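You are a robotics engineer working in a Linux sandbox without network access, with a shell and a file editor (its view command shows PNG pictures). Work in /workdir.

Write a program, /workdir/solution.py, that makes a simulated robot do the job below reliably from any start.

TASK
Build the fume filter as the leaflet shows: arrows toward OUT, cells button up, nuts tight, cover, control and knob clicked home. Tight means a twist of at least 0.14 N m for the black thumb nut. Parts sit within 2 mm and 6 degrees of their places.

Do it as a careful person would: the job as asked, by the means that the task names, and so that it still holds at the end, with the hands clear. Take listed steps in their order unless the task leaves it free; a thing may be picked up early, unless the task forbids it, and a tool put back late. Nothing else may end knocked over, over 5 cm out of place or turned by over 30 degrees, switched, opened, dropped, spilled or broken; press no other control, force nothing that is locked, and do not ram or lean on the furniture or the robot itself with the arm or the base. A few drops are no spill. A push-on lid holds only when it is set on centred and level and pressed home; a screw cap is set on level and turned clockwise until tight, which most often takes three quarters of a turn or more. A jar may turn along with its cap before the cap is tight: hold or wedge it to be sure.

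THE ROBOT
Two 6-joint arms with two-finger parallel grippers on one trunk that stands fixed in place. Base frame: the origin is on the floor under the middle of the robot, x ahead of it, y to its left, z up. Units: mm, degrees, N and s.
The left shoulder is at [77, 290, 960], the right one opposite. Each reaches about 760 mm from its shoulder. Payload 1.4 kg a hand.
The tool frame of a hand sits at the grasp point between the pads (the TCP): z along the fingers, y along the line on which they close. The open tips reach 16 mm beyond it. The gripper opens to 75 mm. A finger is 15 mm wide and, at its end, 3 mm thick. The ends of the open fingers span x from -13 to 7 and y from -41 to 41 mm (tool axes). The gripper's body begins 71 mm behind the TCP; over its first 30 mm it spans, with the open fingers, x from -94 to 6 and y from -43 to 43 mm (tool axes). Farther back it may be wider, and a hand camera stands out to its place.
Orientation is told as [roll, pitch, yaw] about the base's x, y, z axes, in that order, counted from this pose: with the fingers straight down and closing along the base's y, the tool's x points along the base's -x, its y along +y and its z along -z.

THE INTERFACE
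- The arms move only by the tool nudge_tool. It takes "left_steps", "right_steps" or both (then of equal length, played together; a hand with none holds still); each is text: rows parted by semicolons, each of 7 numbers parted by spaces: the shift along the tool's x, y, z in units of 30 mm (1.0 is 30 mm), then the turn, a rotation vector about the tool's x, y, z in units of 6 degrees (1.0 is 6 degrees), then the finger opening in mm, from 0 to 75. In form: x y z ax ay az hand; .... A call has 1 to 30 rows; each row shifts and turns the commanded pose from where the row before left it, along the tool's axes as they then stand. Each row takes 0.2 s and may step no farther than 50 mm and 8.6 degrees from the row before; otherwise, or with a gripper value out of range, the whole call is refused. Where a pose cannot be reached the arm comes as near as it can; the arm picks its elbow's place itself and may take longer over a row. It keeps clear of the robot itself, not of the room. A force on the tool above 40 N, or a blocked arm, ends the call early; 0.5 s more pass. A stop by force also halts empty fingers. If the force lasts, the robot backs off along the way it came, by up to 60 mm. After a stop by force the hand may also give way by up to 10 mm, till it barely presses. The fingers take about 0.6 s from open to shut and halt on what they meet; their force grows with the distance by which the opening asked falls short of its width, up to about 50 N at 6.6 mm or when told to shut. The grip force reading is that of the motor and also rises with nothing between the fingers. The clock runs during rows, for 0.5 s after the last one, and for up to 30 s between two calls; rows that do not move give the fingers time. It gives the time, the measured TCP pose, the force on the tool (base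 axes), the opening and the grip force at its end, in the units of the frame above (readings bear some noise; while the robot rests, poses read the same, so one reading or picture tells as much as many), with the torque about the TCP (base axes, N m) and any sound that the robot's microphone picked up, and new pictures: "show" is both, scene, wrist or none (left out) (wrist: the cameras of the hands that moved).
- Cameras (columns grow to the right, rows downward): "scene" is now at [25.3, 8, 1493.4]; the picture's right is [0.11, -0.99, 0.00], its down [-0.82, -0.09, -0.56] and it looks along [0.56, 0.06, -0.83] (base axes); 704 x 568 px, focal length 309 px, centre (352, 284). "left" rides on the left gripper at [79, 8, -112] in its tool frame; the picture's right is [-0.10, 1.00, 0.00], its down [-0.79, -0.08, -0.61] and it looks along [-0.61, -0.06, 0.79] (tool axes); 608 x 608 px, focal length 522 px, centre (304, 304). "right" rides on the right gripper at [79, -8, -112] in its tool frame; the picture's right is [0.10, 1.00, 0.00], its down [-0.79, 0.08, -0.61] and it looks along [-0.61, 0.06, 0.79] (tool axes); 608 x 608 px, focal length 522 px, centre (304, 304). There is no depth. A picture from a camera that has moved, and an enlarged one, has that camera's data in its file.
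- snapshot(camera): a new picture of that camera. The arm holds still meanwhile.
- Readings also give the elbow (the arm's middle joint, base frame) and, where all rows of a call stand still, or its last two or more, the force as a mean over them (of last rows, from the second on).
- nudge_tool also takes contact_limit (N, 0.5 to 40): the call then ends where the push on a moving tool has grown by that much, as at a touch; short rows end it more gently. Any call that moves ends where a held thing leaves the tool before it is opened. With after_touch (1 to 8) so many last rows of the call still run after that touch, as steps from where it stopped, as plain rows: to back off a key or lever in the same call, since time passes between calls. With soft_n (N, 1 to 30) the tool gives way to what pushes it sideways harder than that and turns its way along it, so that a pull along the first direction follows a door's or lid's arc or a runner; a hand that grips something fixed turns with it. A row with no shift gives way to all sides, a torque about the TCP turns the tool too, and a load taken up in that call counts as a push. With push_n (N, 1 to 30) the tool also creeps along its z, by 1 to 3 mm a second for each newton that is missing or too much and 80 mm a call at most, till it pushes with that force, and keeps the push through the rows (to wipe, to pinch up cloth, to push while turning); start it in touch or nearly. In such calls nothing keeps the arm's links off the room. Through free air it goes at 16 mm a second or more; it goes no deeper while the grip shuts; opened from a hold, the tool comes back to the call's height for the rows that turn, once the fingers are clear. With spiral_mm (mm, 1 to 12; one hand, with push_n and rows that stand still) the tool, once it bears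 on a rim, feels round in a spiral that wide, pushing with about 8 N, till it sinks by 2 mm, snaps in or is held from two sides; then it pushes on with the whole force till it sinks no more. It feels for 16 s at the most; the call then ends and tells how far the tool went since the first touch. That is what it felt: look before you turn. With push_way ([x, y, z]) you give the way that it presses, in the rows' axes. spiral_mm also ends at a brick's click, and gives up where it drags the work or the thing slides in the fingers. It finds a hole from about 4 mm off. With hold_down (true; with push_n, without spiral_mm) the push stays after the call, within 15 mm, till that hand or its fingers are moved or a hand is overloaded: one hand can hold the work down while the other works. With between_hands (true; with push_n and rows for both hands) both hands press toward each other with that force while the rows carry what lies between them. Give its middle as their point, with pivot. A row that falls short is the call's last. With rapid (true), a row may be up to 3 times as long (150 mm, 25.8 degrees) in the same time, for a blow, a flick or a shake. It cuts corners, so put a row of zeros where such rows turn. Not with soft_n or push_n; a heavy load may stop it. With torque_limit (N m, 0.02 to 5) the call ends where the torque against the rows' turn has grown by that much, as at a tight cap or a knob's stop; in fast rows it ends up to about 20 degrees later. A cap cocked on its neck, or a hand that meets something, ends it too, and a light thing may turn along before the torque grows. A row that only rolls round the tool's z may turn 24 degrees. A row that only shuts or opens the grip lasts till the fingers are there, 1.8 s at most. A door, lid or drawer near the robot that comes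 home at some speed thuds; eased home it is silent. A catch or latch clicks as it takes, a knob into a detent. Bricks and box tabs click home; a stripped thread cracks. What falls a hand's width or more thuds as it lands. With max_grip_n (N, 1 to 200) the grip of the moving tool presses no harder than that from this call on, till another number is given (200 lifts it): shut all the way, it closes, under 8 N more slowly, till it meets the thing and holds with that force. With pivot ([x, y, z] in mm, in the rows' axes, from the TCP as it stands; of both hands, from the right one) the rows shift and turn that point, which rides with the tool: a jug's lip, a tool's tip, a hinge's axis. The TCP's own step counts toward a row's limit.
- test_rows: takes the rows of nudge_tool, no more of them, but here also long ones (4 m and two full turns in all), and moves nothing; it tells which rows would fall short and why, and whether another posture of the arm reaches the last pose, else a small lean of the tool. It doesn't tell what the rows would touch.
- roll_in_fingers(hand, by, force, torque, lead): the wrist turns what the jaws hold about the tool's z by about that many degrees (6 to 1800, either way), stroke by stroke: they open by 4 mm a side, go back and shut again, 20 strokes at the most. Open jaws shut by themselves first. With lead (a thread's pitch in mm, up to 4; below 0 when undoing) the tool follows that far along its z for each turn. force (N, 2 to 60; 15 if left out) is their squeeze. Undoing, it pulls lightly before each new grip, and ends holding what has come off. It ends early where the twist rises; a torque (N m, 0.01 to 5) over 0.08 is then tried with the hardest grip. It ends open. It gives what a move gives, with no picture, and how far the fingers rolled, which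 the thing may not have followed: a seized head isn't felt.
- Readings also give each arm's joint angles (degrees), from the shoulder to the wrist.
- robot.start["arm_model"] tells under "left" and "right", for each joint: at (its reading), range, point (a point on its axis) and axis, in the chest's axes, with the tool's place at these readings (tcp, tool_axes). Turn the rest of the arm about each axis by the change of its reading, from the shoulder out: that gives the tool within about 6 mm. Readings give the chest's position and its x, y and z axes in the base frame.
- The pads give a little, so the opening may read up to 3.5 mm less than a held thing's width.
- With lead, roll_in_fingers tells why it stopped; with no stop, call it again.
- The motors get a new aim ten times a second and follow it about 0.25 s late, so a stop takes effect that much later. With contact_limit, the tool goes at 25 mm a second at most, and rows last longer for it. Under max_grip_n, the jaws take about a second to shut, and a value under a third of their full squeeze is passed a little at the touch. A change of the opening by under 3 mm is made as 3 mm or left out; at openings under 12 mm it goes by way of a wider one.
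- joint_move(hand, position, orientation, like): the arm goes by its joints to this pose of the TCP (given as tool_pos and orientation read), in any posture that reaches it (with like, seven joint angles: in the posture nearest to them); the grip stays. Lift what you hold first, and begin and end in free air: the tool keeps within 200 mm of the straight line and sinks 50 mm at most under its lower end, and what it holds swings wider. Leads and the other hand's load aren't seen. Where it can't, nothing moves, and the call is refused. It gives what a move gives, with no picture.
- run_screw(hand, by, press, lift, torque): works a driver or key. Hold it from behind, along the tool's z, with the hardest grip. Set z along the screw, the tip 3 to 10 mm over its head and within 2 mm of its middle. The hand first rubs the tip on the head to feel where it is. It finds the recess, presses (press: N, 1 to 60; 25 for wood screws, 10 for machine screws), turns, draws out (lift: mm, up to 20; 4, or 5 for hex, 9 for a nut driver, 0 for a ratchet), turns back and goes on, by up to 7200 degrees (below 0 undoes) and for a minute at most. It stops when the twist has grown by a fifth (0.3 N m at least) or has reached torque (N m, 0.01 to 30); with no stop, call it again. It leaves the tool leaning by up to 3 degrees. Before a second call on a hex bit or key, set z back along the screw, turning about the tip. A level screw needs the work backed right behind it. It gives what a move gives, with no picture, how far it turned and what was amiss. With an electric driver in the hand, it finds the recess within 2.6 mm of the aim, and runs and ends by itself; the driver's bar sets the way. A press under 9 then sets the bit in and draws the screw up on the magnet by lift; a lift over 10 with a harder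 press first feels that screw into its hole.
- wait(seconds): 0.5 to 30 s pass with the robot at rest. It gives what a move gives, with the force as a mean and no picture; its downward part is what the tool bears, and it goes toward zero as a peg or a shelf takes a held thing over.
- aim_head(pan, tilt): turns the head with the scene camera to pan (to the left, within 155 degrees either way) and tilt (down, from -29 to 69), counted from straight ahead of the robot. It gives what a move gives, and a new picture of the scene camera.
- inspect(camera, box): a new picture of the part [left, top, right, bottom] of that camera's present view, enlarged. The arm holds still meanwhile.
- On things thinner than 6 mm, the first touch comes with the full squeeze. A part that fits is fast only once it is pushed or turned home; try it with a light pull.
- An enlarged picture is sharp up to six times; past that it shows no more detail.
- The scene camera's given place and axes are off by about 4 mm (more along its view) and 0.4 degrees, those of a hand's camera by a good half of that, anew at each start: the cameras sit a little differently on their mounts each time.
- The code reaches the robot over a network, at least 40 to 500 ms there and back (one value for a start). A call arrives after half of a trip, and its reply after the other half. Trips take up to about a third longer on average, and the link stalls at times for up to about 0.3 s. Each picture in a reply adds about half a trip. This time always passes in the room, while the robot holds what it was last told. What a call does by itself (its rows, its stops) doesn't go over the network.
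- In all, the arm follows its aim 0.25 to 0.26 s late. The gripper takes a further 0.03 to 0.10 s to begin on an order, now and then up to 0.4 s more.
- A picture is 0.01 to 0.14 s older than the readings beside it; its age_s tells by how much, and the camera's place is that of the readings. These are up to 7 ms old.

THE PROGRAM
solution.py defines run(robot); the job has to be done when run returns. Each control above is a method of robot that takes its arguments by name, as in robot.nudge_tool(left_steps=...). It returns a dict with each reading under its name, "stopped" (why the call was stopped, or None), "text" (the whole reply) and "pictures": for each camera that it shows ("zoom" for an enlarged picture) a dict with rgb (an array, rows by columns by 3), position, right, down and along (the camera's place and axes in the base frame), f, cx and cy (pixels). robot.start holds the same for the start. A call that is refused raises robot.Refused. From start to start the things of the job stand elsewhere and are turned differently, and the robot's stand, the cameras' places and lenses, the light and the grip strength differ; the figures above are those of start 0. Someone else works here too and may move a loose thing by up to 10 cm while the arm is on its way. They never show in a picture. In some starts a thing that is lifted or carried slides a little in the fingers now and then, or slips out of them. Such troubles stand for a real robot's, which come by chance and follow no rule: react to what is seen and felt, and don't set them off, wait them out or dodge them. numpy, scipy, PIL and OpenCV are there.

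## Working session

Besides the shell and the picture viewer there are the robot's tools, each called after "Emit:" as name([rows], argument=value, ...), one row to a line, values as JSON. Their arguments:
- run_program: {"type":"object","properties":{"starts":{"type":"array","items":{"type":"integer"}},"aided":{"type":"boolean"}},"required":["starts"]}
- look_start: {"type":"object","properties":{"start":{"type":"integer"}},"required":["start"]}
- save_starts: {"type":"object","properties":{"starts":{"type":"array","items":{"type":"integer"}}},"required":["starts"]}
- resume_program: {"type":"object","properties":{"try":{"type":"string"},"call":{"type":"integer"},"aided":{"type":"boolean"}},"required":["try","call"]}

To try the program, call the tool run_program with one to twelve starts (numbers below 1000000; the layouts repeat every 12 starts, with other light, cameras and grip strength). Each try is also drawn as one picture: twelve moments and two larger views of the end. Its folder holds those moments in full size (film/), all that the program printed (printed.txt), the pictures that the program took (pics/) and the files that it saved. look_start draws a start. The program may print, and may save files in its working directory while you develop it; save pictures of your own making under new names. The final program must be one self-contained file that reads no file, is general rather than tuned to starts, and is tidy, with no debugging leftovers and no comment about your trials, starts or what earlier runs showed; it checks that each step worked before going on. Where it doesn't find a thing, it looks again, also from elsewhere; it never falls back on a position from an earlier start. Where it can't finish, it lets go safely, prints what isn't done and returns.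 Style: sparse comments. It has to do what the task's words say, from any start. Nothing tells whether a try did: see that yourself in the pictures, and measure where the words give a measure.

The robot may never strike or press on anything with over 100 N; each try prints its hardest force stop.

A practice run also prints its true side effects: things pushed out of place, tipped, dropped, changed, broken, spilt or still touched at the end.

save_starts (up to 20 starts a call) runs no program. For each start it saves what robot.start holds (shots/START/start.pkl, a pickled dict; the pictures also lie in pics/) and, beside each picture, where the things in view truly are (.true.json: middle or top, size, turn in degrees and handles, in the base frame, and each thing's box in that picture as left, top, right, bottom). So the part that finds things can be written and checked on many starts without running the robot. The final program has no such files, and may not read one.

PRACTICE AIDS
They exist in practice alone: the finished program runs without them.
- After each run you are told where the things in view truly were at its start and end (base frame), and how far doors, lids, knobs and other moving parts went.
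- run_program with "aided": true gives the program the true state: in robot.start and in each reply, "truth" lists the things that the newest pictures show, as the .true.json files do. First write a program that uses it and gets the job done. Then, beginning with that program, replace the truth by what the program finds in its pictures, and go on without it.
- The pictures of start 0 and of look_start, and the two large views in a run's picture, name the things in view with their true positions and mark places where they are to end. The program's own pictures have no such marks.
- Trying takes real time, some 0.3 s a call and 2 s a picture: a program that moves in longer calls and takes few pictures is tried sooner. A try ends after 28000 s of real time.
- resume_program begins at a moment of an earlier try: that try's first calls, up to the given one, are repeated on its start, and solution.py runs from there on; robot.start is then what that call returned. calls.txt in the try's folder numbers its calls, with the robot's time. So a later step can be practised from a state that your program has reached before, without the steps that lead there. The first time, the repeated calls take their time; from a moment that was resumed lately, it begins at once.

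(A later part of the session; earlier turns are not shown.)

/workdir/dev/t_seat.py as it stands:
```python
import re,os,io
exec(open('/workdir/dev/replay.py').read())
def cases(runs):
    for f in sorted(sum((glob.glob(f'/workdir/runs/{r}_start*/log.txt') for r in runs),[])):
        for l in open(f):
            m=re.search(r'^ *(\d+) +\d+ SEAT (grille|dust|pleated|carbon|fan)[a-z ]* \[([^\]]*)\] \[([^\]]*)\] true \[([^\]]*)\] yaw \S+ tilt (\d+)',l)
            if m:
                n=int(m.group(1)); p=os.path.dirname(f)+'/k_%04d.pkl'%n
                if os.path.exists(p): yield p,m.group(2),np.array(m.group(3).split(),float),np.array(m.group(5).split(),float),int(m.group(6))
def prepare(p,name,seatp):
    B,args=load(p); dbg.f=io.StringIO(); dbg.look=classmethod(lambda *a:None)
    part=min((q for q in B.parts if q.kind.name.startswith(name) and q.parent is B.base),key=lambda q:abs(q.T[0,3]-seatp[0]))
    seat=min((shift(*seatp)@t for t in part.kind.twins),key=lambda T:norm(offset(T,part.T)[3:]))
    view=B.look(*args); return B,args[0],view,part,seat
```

```bash
cd /workdir; cat src/h_job.py
```

```text
# ---------------------------------------------------------------- handling

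def astray(A, B, point, slack):
    """How far a point that rides with the hand at A is to the side of its place at B, in shares of the slack
    along and across the fingers' pads."""
    d, across = apply(A, point) - apply(B, point), B[:3, 1]
    return np.hypot(d @ np.cross(UP, across) / slack[0], d @ across / slack[1])


class Handler(Planner):
    def __init__(self, robot):
        super().__init__(robot)
        self.doubts, self.mishaps = [], (Changed, robot.Refused, ValueError)

    def hover(self, arm, T):
        """Goes to the nearest free place behind T, from where the camera looks at it."""
        arm.travel(T @ shift(0, 0, max(self.floor - arm.lowest(T), 0) / T[2, 2]), self.floor)

    def settle(self, arm, goal, point, slack, tries=5):
        """Comes down on goal from free air, again and again till the point lands within the slack."""
        for k in range(tries):
            drop = max(self.floor - arm.lowest(goal), 24)
            if k or norm(arm.hand.T[:2, 3] - goal[:2, 3]) > 15:
                arm.travel(goal, self.floor, 4)
            arm.come_down(goal, drop)
            dbg.say('  settle', apply(arm.hand.T, point) - apply(goal, point), astray(arm.hand.T, goal, point, slack), arm.q - arm.joints(goal), arm.q.round(0))  #D
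            if astray(arm.hand.T, goal, point, slack) < 1 + 0.15 * k:
                return True
        return False

    def land(self, arm, target, goal, point, slack, close=False):
        """Comes down on goal(), which the looks keep putting right, till a look finds the point within the slack."""
        for k in range(5):
            self.settle(arm, goal(), point(), slack)
            self.look(arm, target, apply(arm.hand.T, point()) if close else None)
            miss = offset(goal(), arm.hand.T)
            dbg.say(' landed', miss, astray(arm.hand.T, goal(), point(), slack))  #D
            if astray(arm.hand.T, goal(), point(), slack) < 1.2 + 0.2 * k and norm(miss[3:]) < 2 + 0.5 * k:
                return
            arm.travel(goal(), self.floor, 4)
        raise Changed('the hand does not come to its place')

    def take(self, part, plan):
        arm, grasp = plan.arm, plan.grasp
        self.turn_to(arm, plan.opening)

        def goal(lift=0):
            return raised(part.world @ grasp.T, lift)

        self.balked.append(goal())
        for _ in range(3):
            before = arm.joints(goal())
            self.hover(arm, goal())
            self.look(arm, part)
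            if abs(arm.joints(goal()) - before).max() < 1.5:
                break
        clear = apply(part.world, part.shape.corners)[:, 2].max() + 5 - arm.lowest(goal())
        self.land(arm, part, lambda: goal(clear), lambda: (0, 0, TIP), (2 if part.kind.is_round else 3.5, 1.8))
        if not arm.sink_to(goal()[2, 3], 2):
            raise Changed(f'the fingers do not get down beside the {part.kind.name}')
        dbg.say(' take', part.kind.name, offset(goal(), arm.hand.T))  #D
        arm.grip(0, part.kind.squeeze)
        dbg.say(' gap', arm.gap, grasp.width, arm.reply[arm.side + '_gripper_force'])  #D
        if not grasp.width - 2.8 < arm.gap < grasp.width + 2.5:
            arm.grip(plan.opening)
            raise Changed(f'the {part.kind.name} was not gripped')
        self.balked.pop()
        part.attach(arm.hand)
        arm.load, arm.held, arm.origin, part.seat, part.vouched = part, arm.gap, arm.hand.T, None, False
        part.T[1, 3] = inv(grasp.T)[1, 3]

    def let_go(self, arm, opening, parent=None):
        part, arm.load = arm.load, None
        part.attach(parent)
        arm.grip(opening)
        if arm.gap < arm.opening - 1:  # fingers that are wedged between the neighbours would lift them
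            arm.grip(max(arm.gap - 3, arm.held + 1.5))
        return part

    def put_down(self, arm, T, opening):
        part = arm.load
        self.hover(arm, T @ inv(part.T))
        self.settle(arm, raised(T @ inv(part.T), 10), (0, 0, TIP), (6, 6))
        free = arm.push()
        for _ in range(5):
            if not arm.sink_to(arm.hand.T[2, 3] - 6, 3, 4) or arm.push() > free + 4:
                break
        arm.bear(arm.q, part.world[:3, 3], 0)
        self.let_go(arm, opening)
        part.T = settled(part.kind, part.T, self.level)
        self.hover(arm, arm.hand.T)

    def unload(self, arm):
        """Sets whatever the hand holds on the nearest free place."""
        part, grasp = arm.load, Grasp(inv(arm.load.T), arm.held + 1, 0)
        for tilt in (np.eye(4), inv(levelled(part.world)) @ part.world):
            options = [(rank + cost, T) for rank, T in self.places(part, turns=[tilt])
                       if (cost := strain(arm, T @ grasp.T)) is not None]
            for _, T in sorted(options, key=lambda o: o[0]):
                T = raised(T, self.level + 1 - arm.lowest(T @ grasp.T))
                if put := self.take_cost(arm, part, T, grasp):
                    return self.put_down(arm, T, put[1])
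        self.put_down(arm, arm.origin @ part.T, grasp.width + 9)

    def relocate(self, part, plan):
        self.take(part, plan)
        self.hover(plan.arm, plan.T @ inv(part.T))
        self.look(plan.arm, part)
        self.put_down(plan.arm, plan.T, plan.release)
        self.look(plan.arm, part)

    def unblock(self, part, avoid=(), depth=0):
        """Moves one of the parts that keep the hands from this one."""
        found, room = self.obstacles(part)
        if not found or depth > 2:
            raise Failed(f'the {part.kind.name} cannot be reached')
        self.move_aside(found, list(avoid) + room, depth + 1)

    def move_aside(self, parts, avoid, depth=0):
        plans = [(plan, p) for p in parts if (plan := self.detour(p, self.places(p, avoid)))]
        if not plans:
            return self.unblock(parts[0], avoid, depth)
        plan, part = min(plans, key=lambda o: o[0].cost)
        dbg.say('aside', part.kind.name, part.T[:3, 3], plan.T[:3, 3], plan.arm.side)  #D
        self.relocate(part, plan)

    def make_way(self, part):
        """For a part with no way to its seat: frees it, clears the base's surroundings, or brings it near."""
        if not (plan := self.detour(part, self.places(part))):
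            return self.unblock(part)
        crowd = [p for p in self.loose() if p is not part and gap(p, self.base, 35) < 35]
        dbg.say('make way', part.kind.name, [p.kind.name for p in crowd])  #D
        if crowd and upness(part.kind, part.world) > 0.7:
            return self.move_aside(crowd, [Node(self.base.T, shape=APRON)])
        self.relocate(part, plan)

    # the base

    def site(self):
        """A place for the base at the table's edge, where both hands reach it and an upright one reaches the posts."""
        for x in range(330, 430, 5):
            T = shift(x, -62, self.level) @ turn(2, -135)
            if self.room_at(apply(T, rect(150, 126, 0, r=6))).min() >= 5:
                break
        return T

    def track(self, site, n):
        x = offset(self.base.world, site)
        return [moved(self.base.world, x * np.repeat([t, t * t], 3)) for t in np.linspace(0, 1, n)]

    def bring_base(self):
        """Drags the base to its site, as long as its posts are free to be gripped."""
        site, posts = self.site(), [(0, CHANNEL + y, 0) for y in (POST, -POST)]
        for _ in range(0 if any(p.kind is HOOD and p.parent for p in self.parts) else 2):
            if norm(apply(self.base.T, posts) - apply(site, posts), axis=1).max() > 18:
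                self.drag(site)

    def drag(self, site):
        way = [Node(T, shape=PLINTH) for T in self.track(site, 11)]
        while blockers := [p for p in self.loose() if min(gap(p, n) for n in way[2:]) < 10 or gap(p, way[-1]) < 20]:
            self.move_aside(blockers, way)
        best = None
        for _, arm, grasp in self.takes(self.base, self.base.T):
            costs = [strain(arm, n.T @ grasp.T) for n in way[::2]]
            if None not in costs and (take := self.take_cost(arm, self.base, self.base.T, grasp)):
                cost = grasp.cost + take[0] + max(costs)
                if best is None or cost < best.cost:
                    best = SimpleNamespace(cost=cost, arm=arm, grasp=grasp, opening=take[1])
        if best is None:
            return
        arm = best.arm
        dbg.say('drag', arm.side, best.cost, site[:3, 3])  #D
        self.take(self.base, best)
        try:
            arm.glide([arm.joints(T @ inv(self.base.T)) for T in self.track(site, 16)])
            short = np.clip(site[:2, 3] - self.base.world[:2, 3], -10, 10)  # by the give of the joints
            dbg.say('  short', short)  #D
            arm.glide([arm.joints(shift(*short * k, 0) @ site @ inv(self.base.T)) for k in (0.3, 0.6, 1)])
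        finally:
            self.let_go(arm, best.opening)
            self.base.T = resting(BASE, turn(2, bearing(self.base.T[:3, 0])), *self.base.T[:2, 3], self.level)
        self.hover(arm, arm.hand.T)
        self.look(arm, self.base)

    # seating

    def fetch(self):
        """Takes the next part with a grip that can seat it, setting it down once on the way if need be."""
        for _ in range(8):
            if self.stale or self.missed:
                self.survey()
            step = self.steps[0]
            if self.buried(step):
                raise Failed(f'the {step.kind.name} has come out from under the later parts')
            if step.kind in self.missing() and step.kind in self.lost:
                if norm(self.lost[step.kind][:2, 3] - self.base.T[:2, 3]) < 150:
                    self.study(step.kind)
            if not any(p.kind is step.kind and p.seat is None for p in self.parts) and not self.look_around(step.kind):
                raise Changed(f'no {step.kind.name} is to be seen')
            parts = [p for p in self.parts if p.kind is step.kind and p.parent and p.seat is None]
            parts = parts or self.loose(step.kind)
            upright = [p for p in parts if upness(p.kind, p.world) > 0.7]
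            plans = [(plan.cost, plan, p) for p in upright if (plan := self.direct(p, p.world, step))]
            if not plans or min(o[0] for o in plans) > 7:
                plans += [(plan.cost + 1, plan, p) for p in upright if (plan := self.staging(p, step))]
            plans = plans or [(plan.cost, plan, p) for p in parts if p not in upright and (plan := self.righting(p))]
            if not plans:
                self.make_way(parts[0])
                continue
            _, plan, part = min(plans, key=lambda o: o[0])
            dbg.say('fetch' if hasattr(plan, 'seat') else 'stage', part.kind.name, part.T[:3, 3], plan.arm.side, plan.cost, plan.grasp.width, angle((part.world @ plan.grasp.T)[:3, 2], -UP))  #D
            if hasattr(plan, 'seat'):
                self.take(part, plan)
                return step, part, plan
            self.relocate(part, plan)
        raise Failed(f'the {step.kind.name} cannot be brought to its place')

    def insert(self, arm, part, step, plan):
        """One try at bringing the held part down into its seat. Tells whether it is there."""
        def goal(lift=0):
            return raised(self.base.world @ plan.seat, lift) @ inv(part.T)

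        def foot():
            return apply(part.T, (0, 0, part.shape.low[2] * plan.seat[2, 2]))

        def height():
            return arm.hand.T[2, 3] - goal(plan.lift)[2, 3]

        def aside():
            return norm(offset(self.base.world @ plan.seat, part.world)[:2])

        def rep(t): dbg.say('   ' + t, offset(self.base.world @ plan.seat, part.world), backward(arm.sign, arm.aim) - arm.q, arm.reply.get(arm.side + '_mean force'))  #D
        self.hover(arm, goal())
        self.look(arm, part)
        if norm(offset(plan.grasp.T, inv(part.T))[3:]) > 15:
            raise Changed(f'the {part.kind.name} has swung in the fingers')
        slack = (1.4, 0.7) if part.kind in PANELS else (0.9, 0.9)
        self.land(arm, part, lambda: goal(step.entry + 4), foot, slack, close=True)
        if part.kind is NUT and any(step.covers(p.step) and not p.vouched for p in self.missed):
            raise Changed('the ring is not seen on its post')
        dbg.mark(self, 'lined')  #D
        stalled = np.inf
        while not arm.sink_to(goal(plan.lift)[2, 3], 1) and step.grip + 1.5 < height() < stalled - 2 and aside() < 6:
            if part.kind is RING:  # it swings in the fingers if it is pushed about
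                raise Changed('the ring has caught on its stud')
            stalled = height()
            rep('stall')  #D
            arm.seek(3)
            rep('seek')  #D
        rep('down')  #D
        if aside() > 7:  # it has caught on an edge and swung in the fingers
            return False
        if plan.lift and height() < 3.5:
            if height() < -2:
                arm.rise(-height())
        elif height() + plan.lift > max(step.caught, step.grip + 3.5):
            return False
        else:
            arm.press(lambda: part.world[:3, 3], 20 if step.clicks else 5, step.clicks)
        if part.kind is NUT or step.clicks and arm.clicked:
            return True
        view = self.look(arm, part, part.world[:3, 3])
        rep('seen')  #D
        if aside() > 4:
            raise Changed(f'the {part.kind.name} has slid down beside its guide')
        return self.height(view, part, plan.seat, self.parts + arm.body()) < step.caught

    def press_home(self, arm, part, step, R):
        """Presses on the part's top with the fingertips, beside a shaft or stud if it has one.
        Only what clicks is pressed hard, as a soft arm that slips off comes down with a blow."""
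        def top():
            middle, half = part.kind.handle
            return apply(part.world, middle) + half[2] * UP

        def goal(lift):
            return raised(frame(R, top()) @ shift(0, 0, -TIP), lift)

        arm.grip({CONTROL: 13, RING: 9}.get(part.kind, 0), 15)
        self.land(arm, part, lambda: goal(14), lambda: (0, 0, TIP), (2, 1.6))
        arm.sink_to(goal(-step.caught - 4)[2, 3], 1)
        arm.press(lambda: apply(arm.hand.T, (0, 0, TIP)), 32 if step.clicks else 8, step.clicks)

    def set_in(self):
        """Brings the next part into its guide and lets go of it."""
        for part in [p for p in self.parts if p.parent and p.seat is None]:
            self.forget(part)
        self.bring_base()
        step, part, plan = self.fetch()
        arm = plan.arm
        arm.sounds = ''
        for _ in range(3):
            try:
                if self.insert(arm, part, step, plan):
                    break
            except self.mishaps:
                miss = offset(self.base.world @ plan.seat, part.world)
                if norm(miss[:2]) < 10 and (arm.slipped or arm.clicked) or norm(miss[:2]) < 4 and miss[2] < step.caught:
                    break
                raise
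        else:
            raise Changed(f'the {part.kind.name} does not go in')
        self.let_go(arm, plan.grasp.width + 6, self.base)
        part.T = plan.seat
        return step, part, plan

    def secure(self, step, part, plan):
        """Looks at the part in its guide and presses it home if need be. Tells whether it is home."""
        arm, seat = plan.arm, plan.seat
        self.turn_to(arm, arm.opening)
        for spare in range(2 if step.clicks else 1, -1, -1):
            hand = self.base.world @ seat @ plan.grasp.T
            self.hover(arm, hand)
            view, others = self.look(arm, self.base), self.parts + arm.body()
            height = self.height(view, part, seat, others)
            dbg.seat(self, part, seat)  #D
            silent = step.clicks and not arm.clicked
            if height < step.slack and not silent or height > step.caught + 2 or not spare:
                break
            self.press_home(arm, part, step, hand[:3, :3])
        if (silent or not step.clicks) and (height > step.slack or view.orient(part, others)):
            self.stale = True
            dbg.say('NOT HOME', part.kind.name)  #D
            return False
        if silent:
            self.doubts.append(f'the {part.kind.name} is down, but no click was heard')
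        part.step, part.seat, part.T = step, seat, seat
        return True

    def install(self):
        for _ in range(4):
            step, part, plan = self.attempt(self.set_in)
            if self.attempt(self.secure, step, part, plan):
                return part
        raise Failed(f'the {step.kind.name} does not stay in its place')

    def tighten(self, nut):
        """Runs the nut down in half turns, till it takes well over the twist asked for."""
        def centre():
            return apply(self.base.world, (*nut.seat[:2, 3], 70 + TIP))

        def effort(arm):
            costs = [strain(arm, arm.upright(centre(), roll), lift) for roll, lift in ((95, 30), (0, 0), (-95, 0))]
            return np.inf if None in costs else sum(costs)

        if nut not in self.parts:
            return
        arm = min(self.arms, key=effort)
        if effort(arm) == np.inf:
            raise Failed('the nut is out of reach')
        self.turn_to(arm, 38)
        self.hover(arm, arm.upright(centre(), 95))
        self.look(arm, self.base)
        self.land(arm, self.base, lambda: raised(arm.upright(centre(), 95), 24), lambda: (0, 0, TIP), (2, 2))
        if not arm.sink_to(centre()[2], 2):
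            raise Changed('the fingers do not get down beside the nut')
        for _ in range(22):
            arm.grip(0, 50)
            if abs(arm.gap - 21) > 2.5:
                raise Changed('the nut was not gripped')
            twist, angle_rolled = arm.wring(np.r_[centre()[:2], arm.hand.T[2, 3] - 3], -95, 0.24, bool(nut.twists))
            nut.seat = raised(nut.seat, max(NUT_HOME - nut.seat[2, 3], -angle_rolled / 360))
            nut.twists = nut.twists + [twist] if twist > 0.07 else []
            arm.grip(38)
            if twist > 0.2 or len(nut.twists) > 3:
                break
            arm.unwind(centre(), 95)
            self.look(arm, self.base)
        if max(nut.twists, default=0) < 0.16:
            self.doubts.append('a thumb nut did not take the twist asked for')
        self.hover(arm, arm.hand.T)
        home = frame(nut.seat[:3, :3], (*nut.seat[:2, 3], NUT_HOME))
        if self.height(self.look(arm, self.base), nut, home, self.parts + arm.body()) > 2.5:
            self.doubts.append('a thumb nut is not seen down on its ring')
        nut.T, nut.seat, nut.tight = home, home, True
        dbg.seat(self, nut, nut.seat)  #D

    # the whole job

    def withdraw(self):
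        """Empties the hands and takes them up."""
        for arm in self.arms:
            if arm.slipped:
                self.forget(arm.load)
                arm.load, arm.slipped = None, False
            if not arm.load and not arm.parked and arm.opening < arm.gap - 3:
                arm.relax()
                arm.grip(arm.gap + 8)
            if not arm.parked and arm.lowest(arm.hand.T) < self.floor - 4:
                arm.rise(self.floor - arm.lowest(arm.hand.T))
            if arm.load:
                self.unload(arm)

    def attempt(self, action, *arguments):
        """Does the action, and starts it afresh after a look round whenever things are not as thought."""
        for k in range(10):
            try:
                if k:
                    self.withdraw()
                    self.survey()
                return action(*arguments)
            except self.mishaps as change:
                dbg.say('CHANGED', change if isinstance(change, Changed) else traceback.format_exc())  #D
                reason = change
        raise Failed(reason)

    def begin(self):
        for arm in self.arms:
            arm.wake()
        self.survey()

    def review(self):
        """A last look from the head: for parts left on the table, and at what shows of the filter."""
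        self.missed = [p for p in self.parts if p.step]
        self.survey()
        shown = [p for p in self.parts if p.step and p.kind in (HOOD, COVER, KNOB, NUT)]
        self.doubts += [f'the {p.kind.name} is not seen in its place at the end' for p in self.unseen(shown)]

    def build(self):
        self.attempt(self.begin)
        while self.steps:
            part = self.install()
            if part.kind is NUT:
                self.attempt(self.tighten, part)
            if not self.steps:
                self.attempt(self.review)

    def give_up(self):
        """Sets down what is held and clears the hands, as far as that can still be done."""
        for _ in range(3):
            try:
                self.withdraw()
                for arm in self.arms:
                    arm.park(self.floor)
                return
            except self.mishaps:
                continue


def run(robot):
    job = Handler(robot)
    try:
        job.build()
    except Exception as reason:
        print('Stopped:', reason)
        print('Not done:', ', '.join(step.kind.name for step in job.steps) or 'the last check')
        job.give_up()
    else:
        print('The filter is built.')
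    for doubt in job.doubts:
        print('Unsure:', doubt)
```

```bash
cd /workdir; cat src/d_find.py; cat src/b_parts.py
```

```text
# ---------------------------------------------------------------- finding parts

# log(red / green), log(blue / green) and the range of log brightness, all against the table's
PAINTS = {'grey': (0.17, -0.22, -0.5, 0.9), 'slate': (0.10, -0.08, -2.0, -0.1), 'black': (0.16, -0.15, -2.5, -0.15),
          'navy': (0.01, 0.14, -1.5, -0.1), 'blue': (-0.28, 0.35, -1.8, 0.3), 'green': (-0.50, -0.72, -1.8, 0.4),
          'teal': (-0.87, -0.19, -1.8, 0.5), 'red': (1.25, -0.23, -1.8, 0.5), 'orange': (0.87, -1.0, -1.8, 0.6),
          'yellow': (0.38, -1.55, -1.5, 0.8), 'purple': (0.45, 0.42, -1.5, 0.6)}


def silhouette(view, shape, T, mask, corner=(0, 0)):
    for s in shape.solids:
        u, depth = view.project(apply(T, s.corners))
        if (depth > 5).sum() > 2:
            hull = cv2.convexHull(np.clip((u[depth > 5] - corner) * 8, -1e5, 1e5).round().astype(np.int32))
            cv2.fillConvexPoly(mask, hull, 1, shift=3)
    return mask


def covered(view, nodes):
    mask = np.zeros(view.rgb.shape[:2], np.uint8)
    for node in nodes:
        silhouette(view, node.shape, node.world, mask)
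    return mask


def swell(mask, by):
    return cv2.dilate(mask.astype(np.uint8), cv2.getStructuringElement(cv2.MORPH_ELLIPSE, (2 * by + 1,) * 2))


def rests(kind, toppled):
    """The ways in which a kind can lie on the table, as turns from upright."""
    ways = [np.eye(4)]
    if toppled and kind is not BASE:
        ways.append(turn(1, 90))
        if kind in (COVER, CONTROL):
            ways.append(turn(0, 90))
        if kind in PANELS:
            ways += [turn(1, a) for a in (25, 48, 70)]
        if kind is HOOD:
            ways = [np.eye(4), turn(0, 166), turn(0, 46), turn(1, 90)]
    return ways


class Finder:
    """Tells the table from the parts in one view, and looks for parts of a kind."""

    def __init__(self, view, level, arms, known=()):
        self.view, self.level, self.arms = view, level, arms
        tone = np.log(cv2.GaussianBlur(view.rgb.astype(np.float32), (0, 0), 1.0) + 8)
        hue = np.dstack([tone[..., 0] - tone[..., 1], tone[..., 2] - tone[..., 1], tone.mean(2)])
        self.blind = swell(covered(view, arms), 6) > 0
        ground = view.on_level(np.dstack(np.indices(self.blind.shape)[::-1]), level)
        near = (abs(ground[..., 0] - 530) < 200) & (abs(ground[..., 1]) < 420) & ~self.blind
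        near &= covered(view, known) == 0
        sample = hue[near] if near.sum() > 2000 else hue.reshape(-1, 3)
        self.hue = hue - np.median(sample, axis=0)
        self.table = np.exp(-(norm(self.hue[..., :2], axis=2) / 0.085) ** 4) * (self.hue[..., 2] > -1.3)
        self.table[self.blind] = 0
        self.bare = self.table * np.clip((self.hue[..., 2] + 0.7) / 0.4, 0.25, 1)

    def paint(self, name):
        a, b, dark, bright = PAINTS[name]
        strong = np.hypot(a, b) > 0.4
        start = np.array(PAINTS['grey'][:2]) * (name != 'blue') if strong else np.zeros(2)
        way, d = np.array([a, b]) - start, self.hue[..., :2] - start
        t = np.clip(d @ way / (way @ way), 0.45 if strong else 0.85, 1.5 if strong else 1.3)
        width = 0.05 + 0.17 * t * norm(way)
        like = np.exp(-(norm(d - t[..., None] * way, axis=2) / width) ** 4)
        lit = (self.hue[..., 2] > dark) & (self.hue[..., 2] < bright)
        return (like * lit * (1 - self.bare) * ~self.blind).astype(np.float32)

    def merit(self, part, paint, known):
        """How well the view bears out a part at its pose; 0 where it speaks against it."""
        eye = self.view.camera.world[:3, 3]
        others = [k for k in known if k is not part]
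        nearer = [k for k in others if norm(k.world[:3, 3] - eye) < norm(part.world[:3, 3] - eye)]
        body = covered(self.view, [part])
        shown = (body > 0) & ~self.blind & (covered(self.view, nearer) == 0)
        rim = (swell(body, 5) > swell(body, 2)) & ~self.blind & (swell(covered(self.view, others), 2) == 0)
        framed = self.view.inside(self.view.project(apply(part.world, part.shape.corners))[0], 0).all()
        if shown.sum() < max(0.3 * body.sum(), 20) or not rim.any() or not framed:
            return 0.0
        edges, _ = self.view.support(part, others + self.arms, 1.0)
        own, bare, spill = paint[shown].mean(), self.bare[shown].mean(), paint[rim].mean()
        if own < 0.12 or bare > 0.3 or spill > 0.45 or edges < 0.3 or self.table[rim].mean() < 0.15:
            return 0.0
        return max(edges + 0.5 * min(own, 0.6) - 1.5 * bare - spill + 0.2 * self.table[rim].mean(), 0.0)

    def guesses(self, kind, paint, known, toppled):
        view = self.view
        taken = swell(covered(view, known), 1) > 0
        fresh = paint * ~taken
        gain = (fresh + 0.25 * (1 - self.table - fresh) * ~(taken | self.blind) - self.bare).astype(np.float32)
        blobs = cv2.morphologyEx((fresh > 0.5).astype(np.uint8), cv2.MORPH_OPEN, np.ones((2, 2), np.uint8))
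        _, _, stats, centres = cv2.connectedComponentsWithStats(swell(blobs, 2))
        found = []
        for (left, top, w, h, area), centre in zip(stats[1:], centres[1:]):
            x, y, _ = view.on_level(centre, self.level + kind.size[2] / 2)
            scale = view.f / view.project(np.array([x, y, self.level]))[1]
            least = np.prod(np.sort(kind.size)[:2]) * scale ** 2
            if not (200 < x < 860 and abs(y) < 620 and 0.25 * least < area < 60 * least):
                continue
            if self.table[max(top - 4, 0):top + h + 4, max(left - 4, 0):left + w + 4].mean() < 0.08:
                continue
            pad = int(kind.shape.radius * scale * 1.3) + 8
            region = [cv2.copyMakeBorder(m, *[2 * pad] * 4, cv2.BORDER_CONSTANT)
                      [top:top + h + 4 * pad, left:left + w + 4 * pad] for m in (gain, fresh)]
            found.append([])
            for k, rest in enumerate(rests(kind, toppled)):
                span = 1 if kind.is_round and k == 0 else 360 if kind in (BASE, CONTROL) or leans(rest) else 180
                trials = []
                for yaw in range(0, span, 10):
                    T = resting(kind, turn(2, yaw) @ rest, x, y, self.level)
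                    at = view.project(T[:3, 3])[0]
                    body = silhouette(view, kind.shape, T, np.zeros((2 * pad + 1,) * 2, np.uint8), at - pad)
                    score = sum(sign * cv2.matchTemplate(m, t.astype(np.float32), cv2.TM_CCORR) for sign, m, t in
                                ((1, region[0], body), (-0.7, region[1], swell(body, 4) - swell(body, 1))))
                    _, best, _, (u, v) = cv2.minMaxLoc(score)
                    T[:3, 3] = view.on_level((left + u - pad, top + v - pad), T[2, 3])
                    trials.append((best / body.sum() * body.sum() ** 0.3, T))
                value = np.array([t[0] for t in trials])
                found[-1] += [trials[i] for i in np.argsort(-value)
                              if value[i] > 0 and value[i] >= max(value[i - 1], value[(i + 1) % len(value)])][:4]
        found = sorted(filter(None, found), key=lambda blob: -max(value for value, _ in blob))
        return [T for blob in found[:12] for _, T in blob]

    def refine(self, part, others):
        """Fits a guess to the view. One that leans may tilt, but stays in touch with the table."""
        if not leans(part.T):
            return fit([self.view], [part], {part: (4, 4, 0.05, 0.1, 0.1, 8)}, others, (3, 2, 2, 1.5, 1, 0.7))
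        for spreads in ((4, 3, 3), (2, 2, 1.5), (1, 0.7)):
            fit([self.view], [part], {part: (4, 4, 1, 8, 8, 8)}, others, spreads)
            z = resting(part.kind, part.T, 0, 0, self.level)[2, 3]
            part.T[:3, 3] = self.view.on_level(self.view.project(part.T[:3, 3])[0], z)

    def find(self, kind, known, toppled):
        """The best part of this kind that is not among the known ones, or None."""
        paint, found = self.paint(kind.colour), []
        for T in self.guesses(kind, paint, known, toppled):
            part = Part(kind, T)
            self.refine(part, known + self.arms)
            if all(k.shape.distance(apply(inv(k.world), T[None, :3, 3]))[0] >= 0 for k in known):
                part.merit = self.merit(part, paint, known) - 0.06 * leans(T)
                found.append(part)
        return max((p for p in found if p.merit > 0.45), key=lambda p: p.merit, default=None)


VOXEL = 3
VOXELS = VOXEL * np.moveaxis(np.mgrid[-40:41, -36:37, :35], 0, -1)  # the room round the base


def evidence(finders, kind, base, known):
    """For each voxel, how far the views agree that it lies in a part of this kind."""
    P = apply(base.world, VOXELS).reshape(-1, 3)
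    total = np.zeros(len(P))
    for finder in finders:
        vote = (1.5 * finder.paint(kind.colour) - 0.5 - 1.5 * finder.bare) * ~finder.blind
        shown = finder.view.shows(P, known)
        x, y = finder.view.project(P[shown])[0].round().astype(int).T
        total[shown] += vote[y, x]
    return total.reshape(VOXELS.shape[:3])


def fillings(kind, field, n=300):
    """Poses on the base in which a part holds much of the evidence, climbed to from random ones. The best first."""
    def held(R, centres):
        P = np.einsum('nij,mj->nmi', R.as_matrix(), body) + centres[:, None] - VOXELS[0, 0, 0]
        return map_coordinates(field, np.moveaxis(P, -1, 0) / VOXEL, order=1, cval=-2).mean(1)

    rng = np.random.default_rng(0)
    body = rng.uniform(kind.shape.low, kind.shape.high, (900, 3))
    body = body[kind.shape.distance(body) < 0][:250]
    odds = np.maximum(uniform_filter(field, int(kind.size.min() / VOXEL)), 0.01).ravel() ** 3
    centres = VOXELS.reshape(-1, 3)[rng.choice(len(odds), n, p=odds / odds.sum())].astype(float)
    R = Rotation.from_quat(rng.normal(size=(n, 4)))
    scores = held(R, centres)
    for step in np.geomspace(1, 0.1, 100):
        turned = Rotation.from_rotvec(rng.normal(0, 0.5 * step, (n, 3))) * R
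        shifted = centres + rng.normal(0, 6 * step, (n, 3))
        better = (new := held(turned, shifted)) > scores
        R = Rotation.from_quat(np.where(better[:, None], turned.as_quat(), R.as_quat()))
        centres[better], scores[better] = shifted[better], new[better]
    dbg.say('  fillings', np.sort(scores)[::-1][[0, 5, 20, 100]])  #D
    return [frame(R[k].as_matrix(), centres[k]) for k in np.argsort(-scores) if scores[k] > 0]
# ---------------------------------------------------------------- the kit

CHANNEL, POST, FLOOR, NUT_HOME = 10, 42, 6, 75.2
RIBS = (-66.3, -52.5, -36.7, -8.9, 9.9, 28.7, 52.5, 66.3)
SLOTS = [(a + b) / 2 for a, b in zip(RIBS, RIBS[1:])]
HOLDER, SOCKET = (-42, -47), (44, -46)


def base_shape():
    solids = [block(150, 126, 2, FLOOR, top=0.5, foot=0.3, r=6, step=4),
              block(56.1, 28.1, 5, 21, *HOLDER, top=0.3, r=1.4),
              block(35.4, 29.6, 5, 12.2, *SOCKET, top=0.8)]
    marks = [outline(rect(31, 24.9, 12.2, *SOCKET))]
    for s in (1, -1):
        solids += [block(135.5, 4.4, 5, 27, 0, CHANNEL + s * 27.7, top=1.1, step=4),
                   drum(6, 5, 56.6, 0, CHANNEL + s * POST, top=0.6, n=20),
                   drum(3, 55, 80, 0, CHANNEL + s * POST, top=1.2, n=12)]
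        solids += [block(2.8, 6.7, 5, 26, x, CHANNEL + s * 24.65, top=1.0, step=5) for x in RIBS]
        marks.append(outline(circle(9.3, 21, HOLDER[0] + 13 * s, HOLDER[1])))
    return Shape(solids, marks)


def panel_shape(t, corner=1.0):
    face = rect(50, 50, 0, r=corner)
    return Shape([Solid([(x, y, z) for x in (-t / 2, t / 2) for y, z, _ in face], crease=0.75)])


def hood_shape():
    solids = [block(136, 60, 6.5, 9.5, top=0.4), block(60, 14, 8, 23.5, top=1.5, r=2)]
    for s in (1, -1):
        solids += [block(136, 3, -23.5, 6.5, 0, s * 28.5), block(24, 25, 6.5, 9.5, 0, s * 41.5, r=1.5)]
    return Shape(solids, [outline(circle(3.5, 9.5, 0, s * POST, 16)) for s in (1, -1)])


class Badge:
    """A pattern on one face that tells poses with the same outline apart. rate judges the tones at its points."""

    def __init__(self, x, y, z, normal, turns, rate):
        self.points = np.stack(np.broadcast_arrays(x, y, z), -1).astype(float)
        self.normal, self.turns, self.rate = np.array(normal), turns, rate


def agreement(tone, bright):
    tone, bright = tone.mean(-1), bright - bright.mean()
    return (tone * bright).mean() / (bright.std() * np.hypot(tone.std(), 0.05))


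def stripes(tone):
    across, along = (tone.mean((k, 2)).std() for k in (0, 1))
    return (across - along) / (across + along + 0.03)


U, V = np.meshgrid(*[np.linspace(-1, 1, 15)] * 2)
ROLLS, FLIP = [turn(0, a) @ turn(2, b) for a in (0, 90, -90, 180) for b in (0, 180)], [np.eye(4), turn(0, 180)]
ARROW = abs(V) < np.where(U > -0.14, 0.82 - 0.78 * U, 0.37)
ARROWS = {t: Badge(0.42 * t * U, 9 * V, 25, UP, ROLLS, lambda tone: agreement(tone, ARROW)) for t in (20, 24)}
BARS = Badge(5, 12 * U, 12 * V, (1, 0, 0), ROLLS[:4], stripes)
BUTTON = Badge(4 * U, 4 * V, 17, UP, FLIP, lambda tone: 1 - abs(tone.mean((0, 1)) @ (-1.2, 2.4, -1.2)))
BORE = Badge(5.5 * U, 5.5 * V, -7, -UP, FLIP, lambda tone: agreement(tone, np.hypot(U, V) > 0.55))


class Kind:
    """axes: about which of x, y, z it may be turned half round and stay the same."""

    def __init__(self, name, shape, colour, axes='', is_round=False, squeeze=20, bite=11, handle=None, badge=None):
        self.name, self.shape, self.colour, self.is_round = name, shape, colour, is_round
        self.squeeze, self.bite, self.badge = squeeze, bite, badge
        self.twins = [np.eye(4)] + [turn('xyz'.index(a), 180) for a in axes]
        self.size = shape.high - shape.low
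        self.handle = np.array(handle or (shape.mid, self.size / 2), float)


BASE = Kind('base', base_shape(), 'grey', '', False, 50, 16, ((0, CHANNEL - POST, 42), (6, 6, 14.6)))
GRILLE = Kind('grille', panel_shape(10), 'slate', 'z', squeeze=40, badge=BARS)
DUST = Kind('dust filter', panel_shape(12), 'green', 'z', squeeze=40)
PLEATED = Kind('pleated filter', panel_shape(24), 'blue', badge=ARROWS[24])
CARBON = Kind('carbon cartridge', panel_shape(15), 'orange', 'z', squeeze=40)
FAN = Kind('fan', panel_shape(20, 1.8), 'black', squeeze=40, bite=9, badge=ARROWS[20])
CELL = Kind('cell', Shape([drum(9, -17, 17, top=0.6, foot=0.6)], [outline(circle(7.6, 17, n=24))]),
            'purple', '', True, 25, 13, badge=BUTTON)
COVER = Kind('cell cover', Shape([block(53, 27, -12, 12, top=1, r=1.6)]), 'yellow', 'z', squeeze=30)
CONTROL = Kind('speed control', Shape([block(30, 24, -10, 10, top=0.8, foot=0.5, r=0.8),
                                       drum(5, 9, 11, n=16), drum(3, 10, 20, top=1, n=12)]),
               'navy', 'z', squeeze=30, bite=9, handle=((0, 0, 0), (15, 12, 10)))
HOOD = Kind('hood', hood_shape(), 'teal', 'z', squeeze=45, handle=((0, 0, 16.5), (30, 7, 7)))
RING = Kind('damper ring', Shape([drum(9, -4, 4, top=0.5, foot=0.5)]), 'red', 'x', True, 12, 6)
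NUT = Kind('thumb nut', Shape([drum(11, -6.5, 6.5, top=0.4, foot=0.4)], [outline(circle(4.2, 6.5, n=16))]),
           'black', 'x', True, bite=9)
KNOB = Kind('knob', Shape([drum(10.1, -7, 7, top=1.1, foot=0.3)]), 'orange', '', True, 30, 9, badge=BORE)
PLINTH, APRON = Shape([block(150, 126, 0, 80, r=6, step=4)]), Shape([block(210, 186, 0, 80, step=8)])
PANELS = (GRILLE, DUST, PLEATED, CARBON, FAN)


class Step:
    """Heights over the seat. entry: where the part meets its guide. caught: from where it is not lifted again.
    grip: from where it has to be pressed. drop: from where it may be let go. slack: up to where it looks home."""

    def __init__(self, kind, place, entry, grip=0, drop=0, lean=22, clicks=False, caught=None, slack=3):
        self.kind, self.seat, self.entry, self.caught = kind, shift(*place), entry, caught or entry - 2.7
        self.grip, self.drop, self.lean, self.clicks, self.slack = grip, drop, lean, clicks, slack

    def covers(self, other):
        point = other.seat[:3, 3] - self.seat[:3, 3]
        return point[2] < 0 and self.kind.shape.hides(point + 200 * UP, point[None], 0)[0]


STEPS = [Step(kind, (SLOTS[slot], CHANNEL, FLOOR + 25), 20, drop=14, lean=32)
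         for kind, slot in ((GRILLE, 0), (GRILLE, 6), (DUST, 1), (PLEATED, 2), (CARBON, 3), (CARBON, 4), (FAN, 5))]
STEPS += [Step(CELL, (HOLDER[0] + x, HOLDER[1], FLOOR + 17), 15) for x in (13, -13)]
STEPS += [Step(COVER, (*HOLDER, 33), 19, 2, clicks=True),
          Step(CONTROL, (*SOCKET, FLOOR + 10), 6.2, 1.5, clicks=True),
          Step(HOOD, (0, CHANNEL, 50.1), 29.5, lean=38, caught=18, slack=4.5)]
STEPS += [Step(RING, (0, CHANNEL + y, 65), 19, caught=5) for y in (POST, -POST)]
STEPS += [Step(NUT, (0, CHANNEL + y, 80.6), 5.9, lean=5, slack=4.5) for y in (POST, -POST)]
STEPS += [Step(KNOB, (*SOCKET, 34), 9, 4, clicks=True)]


class Part(Node):
    def __init__(self, kind, T):
        super().__init__(T, None, kind.shape)
        self.kind, self.step, self.seat, self.vouched, self.merit = kind, None, None, False, 0
        self.tight, self.twists = kind is not NUT, []
        self.votes = [(0.0, A) for A in kind.badge.turns] if kind.badge else []


def resting(kind, R, x, y, table):
    """The pose of a part that lies on the table, turned by R."""
    T = frame(R[:3, :3], (x, y, table))
    return T if kind is BASE else raised(T, table - apply(T, kind.shape.corners)[:, 2].min())


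def settled(kind, T, table):
    """Where a part comes to rest that is let go with its lowest edge on the table."""
    edge = kind.shape.corners[apply(T, kind.shape.corners)[:, 2].argmin()]
    x, y, _ = T[:3, 3] + apply(T, edge) - apply(levelled(T), edge)
    return resting(kind, levelled(T), x, y, table)
```

```bash
cd /workdir; cat dev/t_study.py; cat /tmp/g.py; cat dev/x9.py; cat dev/x10.py; cat dev/build.py; ls runs/055_start2*/y_*
```

```text
exec(open('/workdir/dev/t_seat.py').read())
def restudy(p):
    D=pickle.load(open(p,'rb')); R=Fake(); dbg.robot=R; B=Handler(R); dbg.restore(B,p); kind={k.name:k for k in KIT}[D['kind']]; B.lost[kind]=D['lost']; F=[]
    for pic,T,blind in D['views']:
        v=View({**pic,'rgb':cv2.imdecode(pic['rgb'],1)},Node(T,B.base)); arm=B.arms[0]
        hand=v.camera.world@inv(B.arms[len(F)//2].camera.T); f=Finder(v,B.level,B.arms[len(F)//2].body(hand,75)[:3],B.parts); F.append(f)
    return B,kind,F,D['true']
exec(open('/workdir/dev/t_study.py').read())
rows=[]
for p in sys.argv[1:]:
    B,kind,F,true=restudy('runs/'+p+'.pkl'); n=len(B.parts); dbg.f=io.StringIO(); w=B.welcome; got=[]
    B.locate(kind,F); print(p,true,dbg.f.getvalue()[:260])
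    ims=[dbg.overlay(f.view,B.parts[n:],B.parts) for f in F]
    for im,f in zip(ims,F): im[::2,::2][f.paint(kind.colour)[::2,::2]>.5]=(255,0,255)
    rows.append(np.hstack([cv2.resize(i[:400],(400,263),interpolation=cv2.INTER_AREA) for i in ims]))
cv2.imwrite('/tmp/m.jpg',np.vstack(rows)[:,:,::-1])

def go(robot):
    """Drop harness: parts are let fall over their seats, or (panels) swung and let go."""
    seed = int(abs(robot.start['left_tool_pos'][0] * 10)); rng = np.random.default_rng(seed)
    B = Handler(robot); doom = []
    real_insert, real_survey = Handler.insert, Handler.survey
    def insert(B, arm, part, step, plan):
        if not doom: return real_insert(B, arm, part, step, plan)
        how = doom.pop()
        goal = lambda lift: raised(B.base.world @ plan.seat, lift) @ inv(part.T)
        foot = lambda: apply(part.T, (0, 0, part.shape.low[2] * plan.seat[2, 2]))
        B.hover(arm, goal(0)); B.look(arm, part)
        if how == 'swing':
            arm.grip(0, 10)
            d = B.base.world[:3, 1] * rng.uniform(3, 5) * rng.choice([-1, 1])
            B.land(arm, part, lambda: shift(*d) @ goal(step.entry + 4), foot, (1.4, 0.7))
            arm.sink_to(goal(rng.uniform(0, 8))[2, 3], 1, 12); arm.relax()
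            dbg.say('DROP swing', part.kind.name, d)
            return True
        h = step.entry + rng.uniform(6, 30)
        B.settle(arm, shift(*rng.normal(0, 1.2, 2), 0) @ goal(h), foot(), (4, 4), 1)
        dbg.say('DROP fall', part.kind.name, h - step.entry, offset(goal(0), arm.hand.T)[:2])
        load, arm.load = arm.load, None
        arm.grip(arm.gap + 5)
        arm.load, arm.slipped = load, True
        raise Changed('dropped on purpose')
    def survey(B):
        real_survey(B)
        report(B)
    def report(B):
        T = dbg.robot.truth or []; b = [t for t in T if t['name'] == 'filter base']
        if not b: return
        W = inv(shift(*b[0]['centre'][:2], 740) @ turn(2, b[0]['yaw']))
        odd = [(t['name'], apply(W, t['centre']).round().tolist(), t['tilt']) for t in T if t['name'] in NAMES and t['name'] != 'filter base'
               and (3 < t['tilt'] < 177 or norm(apply(W, t['centre'])[:2]) < 90 and min(norm(apply(W, t['centre']) - s.seat[:3, 3]) for s in ALL) > 6)]
        if odd: dbg.say('TILTED', odd)
    Handler.insert, Handler.survey, Handler.tighten = insert, survey, lambda B, nut: setattr(nut, 'tight', True)
    ALL = list(STEPS)
    B.attempt(B.begin)
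    while B.steps and B.steps[0].kind in PANELS and robot.last['time_s'] < 2200:
        step = B.steps[0]
        doom[:] = [rng.choice(['swing', 'fall'])] if rng.random() < 0.6 else []
        try:
            B.install(); dbg.say('DONE', step.kind.name)
        except Failed as e:
            dbg.say('GAVE UP', step.kind.name, e); print('gave up', step.kind.name, e)
            B.give_up(); report(B); break
    else: B.survey()

def go(robot):
    """Drop harness: parts are let fall over their seats, or (panels) swung and let go."""
    seed = int(abs(robot.start['left_tool_pos'][0] * 10)); rng = np.random.default_rng(seed)
    B = Handler(robot); doom = []
    real_insert, real_survey = Handler.insert, Handler.survey
    def insert(B, arm, part, step, plan):
        if not doom: return real_insert(B, arm, part, step, plan)
        how = doom.pop()
        goal = lambda lift: raised(B.base.world @ plan.seat, lift) @ inv(part.T)
        foot = lambda: apply(part.T, (0, 0, part.shape.low[2] * plan.seat[2, 2]))
        B.hover(arm, goal(0)); B.look(arm, part)
        if how == 'swing':
            arm.grip(0, 10)
            d = B.base.world[:3, 1] * rng.uniform(3, 5) * rng.choice([-1, 1])
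            B.land(arm, part, lambda: shift(*d) @ goal(step.entry + 4), foot, (1.4, 0.7))
            arm.sink_to(goal(rng.uniform(0, 8))[2, 3], 1, 12); arm.relax()
            dbg.say('DROP swing', part.kind.name, d)
            return True
        h = step.entry + rng.uniform(6, 30)
        B.settle(arm, shift(*rng.normal(0, 1.2, 2), 0) @ goal(h), foot(), (4, 4), 1)
        dbg.say('DROP fall', part.kind.name, h - step.entry, offset(goal(0), arm.hand.T)[:2])
        load, arm.load = arm.load, None
        arm.grip(arm.gap + 5)
        arm.load, arm.slipped = load, True
        raise Changed('dropped on purpose')
    def survey(B):
        real_survey(B)
        report(B)
    def report(B):
        T = dbg.robot.truth or []; b = [t for t in T if t['name'] == 'filter base']
        if not b: return
        W = inv(shift(*b[0]['centre'][:2], 740) @ turn(2, b[0]['yaw']))
        odd = [(t['name'], apply(W, t['centre']).round().tolist(), t['tilt']) for t in T if t['name'] in NAMES and t['name'] != 'filter base'
               and (3 < t['tilt'] < 177 or norm(apply(W, t['centre'])[:2]) < 90 and min(norm(apply(W, t['centre']) - s.seat[:3, 3]) for s in ALL) > 6)]
        if odd: dbg.say('TILTED', odd)
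    Handler.insert, Handler.survey, Handler.tighten = insert, survey, lambda B, nut: setattr(nut, 'tight', True)
    ALL = list(STEPS)
    def attempt(B, action, *arguments):
        for k in range(4):
            try:
                if k: B.withdraw(); B.survey()
                return action(*arguments)
            except B.mishaps as change:
                dbg.say('CHANGED', change if isinstance(change, Changed) else traceback.format_exc()); reason = change
        raise Failed(reason)
    Handler.attempt = attempt
    STEPS[:] = [s for s in STEPS if s.kind not in PANELS]
    B.attempt(B.begin)
    while B.steps and robot.last['time_s'] < 3000:
        step = B.steps[0]
        doom[:] = ['fall'] if rng.random() < 0.85 else []
        try:
            part = B.install(); part.tight = True
            dbg.say('DONE', step.kind.name)
        except Failed as e:
            dbg.say('GAVE UP', step.kind.name, e); print('gave up', step.kind.name, e)
            B.give_up(); report(B)
            skip = {CELL: (CELL, COVER), CONTROL: (CONTROL, KNOB), HOOD: (HOOD, RING, NUT), RING: (RING, NUT)}.get(step.kind, (step.kind,))
            STEPS[:] = [s for s in STEPS if s.kind not in skip or any(p.step is s for p in B.parts)]
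import sys,glob
src=''.join(open(f).read().rstrip('\n')+'\n\n\n' for f in sorted(glob.glob('/workdir/src/*.py')))
if len(sys.argv)>1: src=src.replace('def run(robot)','def real_run(robot)')+open('/workdir/dev/dbg.py').read()+open(sys.argv[1]).read()
else: src=''.join(l for l in src.splitlines(True) if not l.rstrip().endswith('#D')).rstrip('\n')+'\n'
open('/workdir/solution.py','w').write(src)
runs/055_start204/y_0477.pkl
runs/055_start204/y_0563.pkl
runs/055_start204/y_0649.pkl
runs/055_start204/y_0688.pkl
runs/055_start204/y_0868.pkl
runs/055_start205/y_0310.pkl
runs/055_start205/y_0364.pkl
runs/055_start205/y_0450.pkl
runs/055_start205/y_0536.pkl
runs/055_start205/y_0622.pkl
runs/055_start205/y_0928.pkl
runs/055_start205/y_1015.pkl
runs/055_start205/y_1102.pkl
runs/055_start205/y_1191.pkl
runs/055_start209/y_0233.pkl
runs/055_start214/y_0231.pkl
runs/055_start214/y_0329.pkl
runs/055_start214/y_0495.pkl
runs/055_start214/y_0654.pkl
runs/055_start214/y_0718.pkl
runs/055_start214/y_0817.pkl
runs/055_start214/y_0918.pkl
runs/055_start214/y_1070.pkl
runs/055_start214/y_1217.pkl
runs/055_start214/y_1366.pkl
runs/055_start214/y_1515.pkl
runs/055_start214/y_1664.pkl
```

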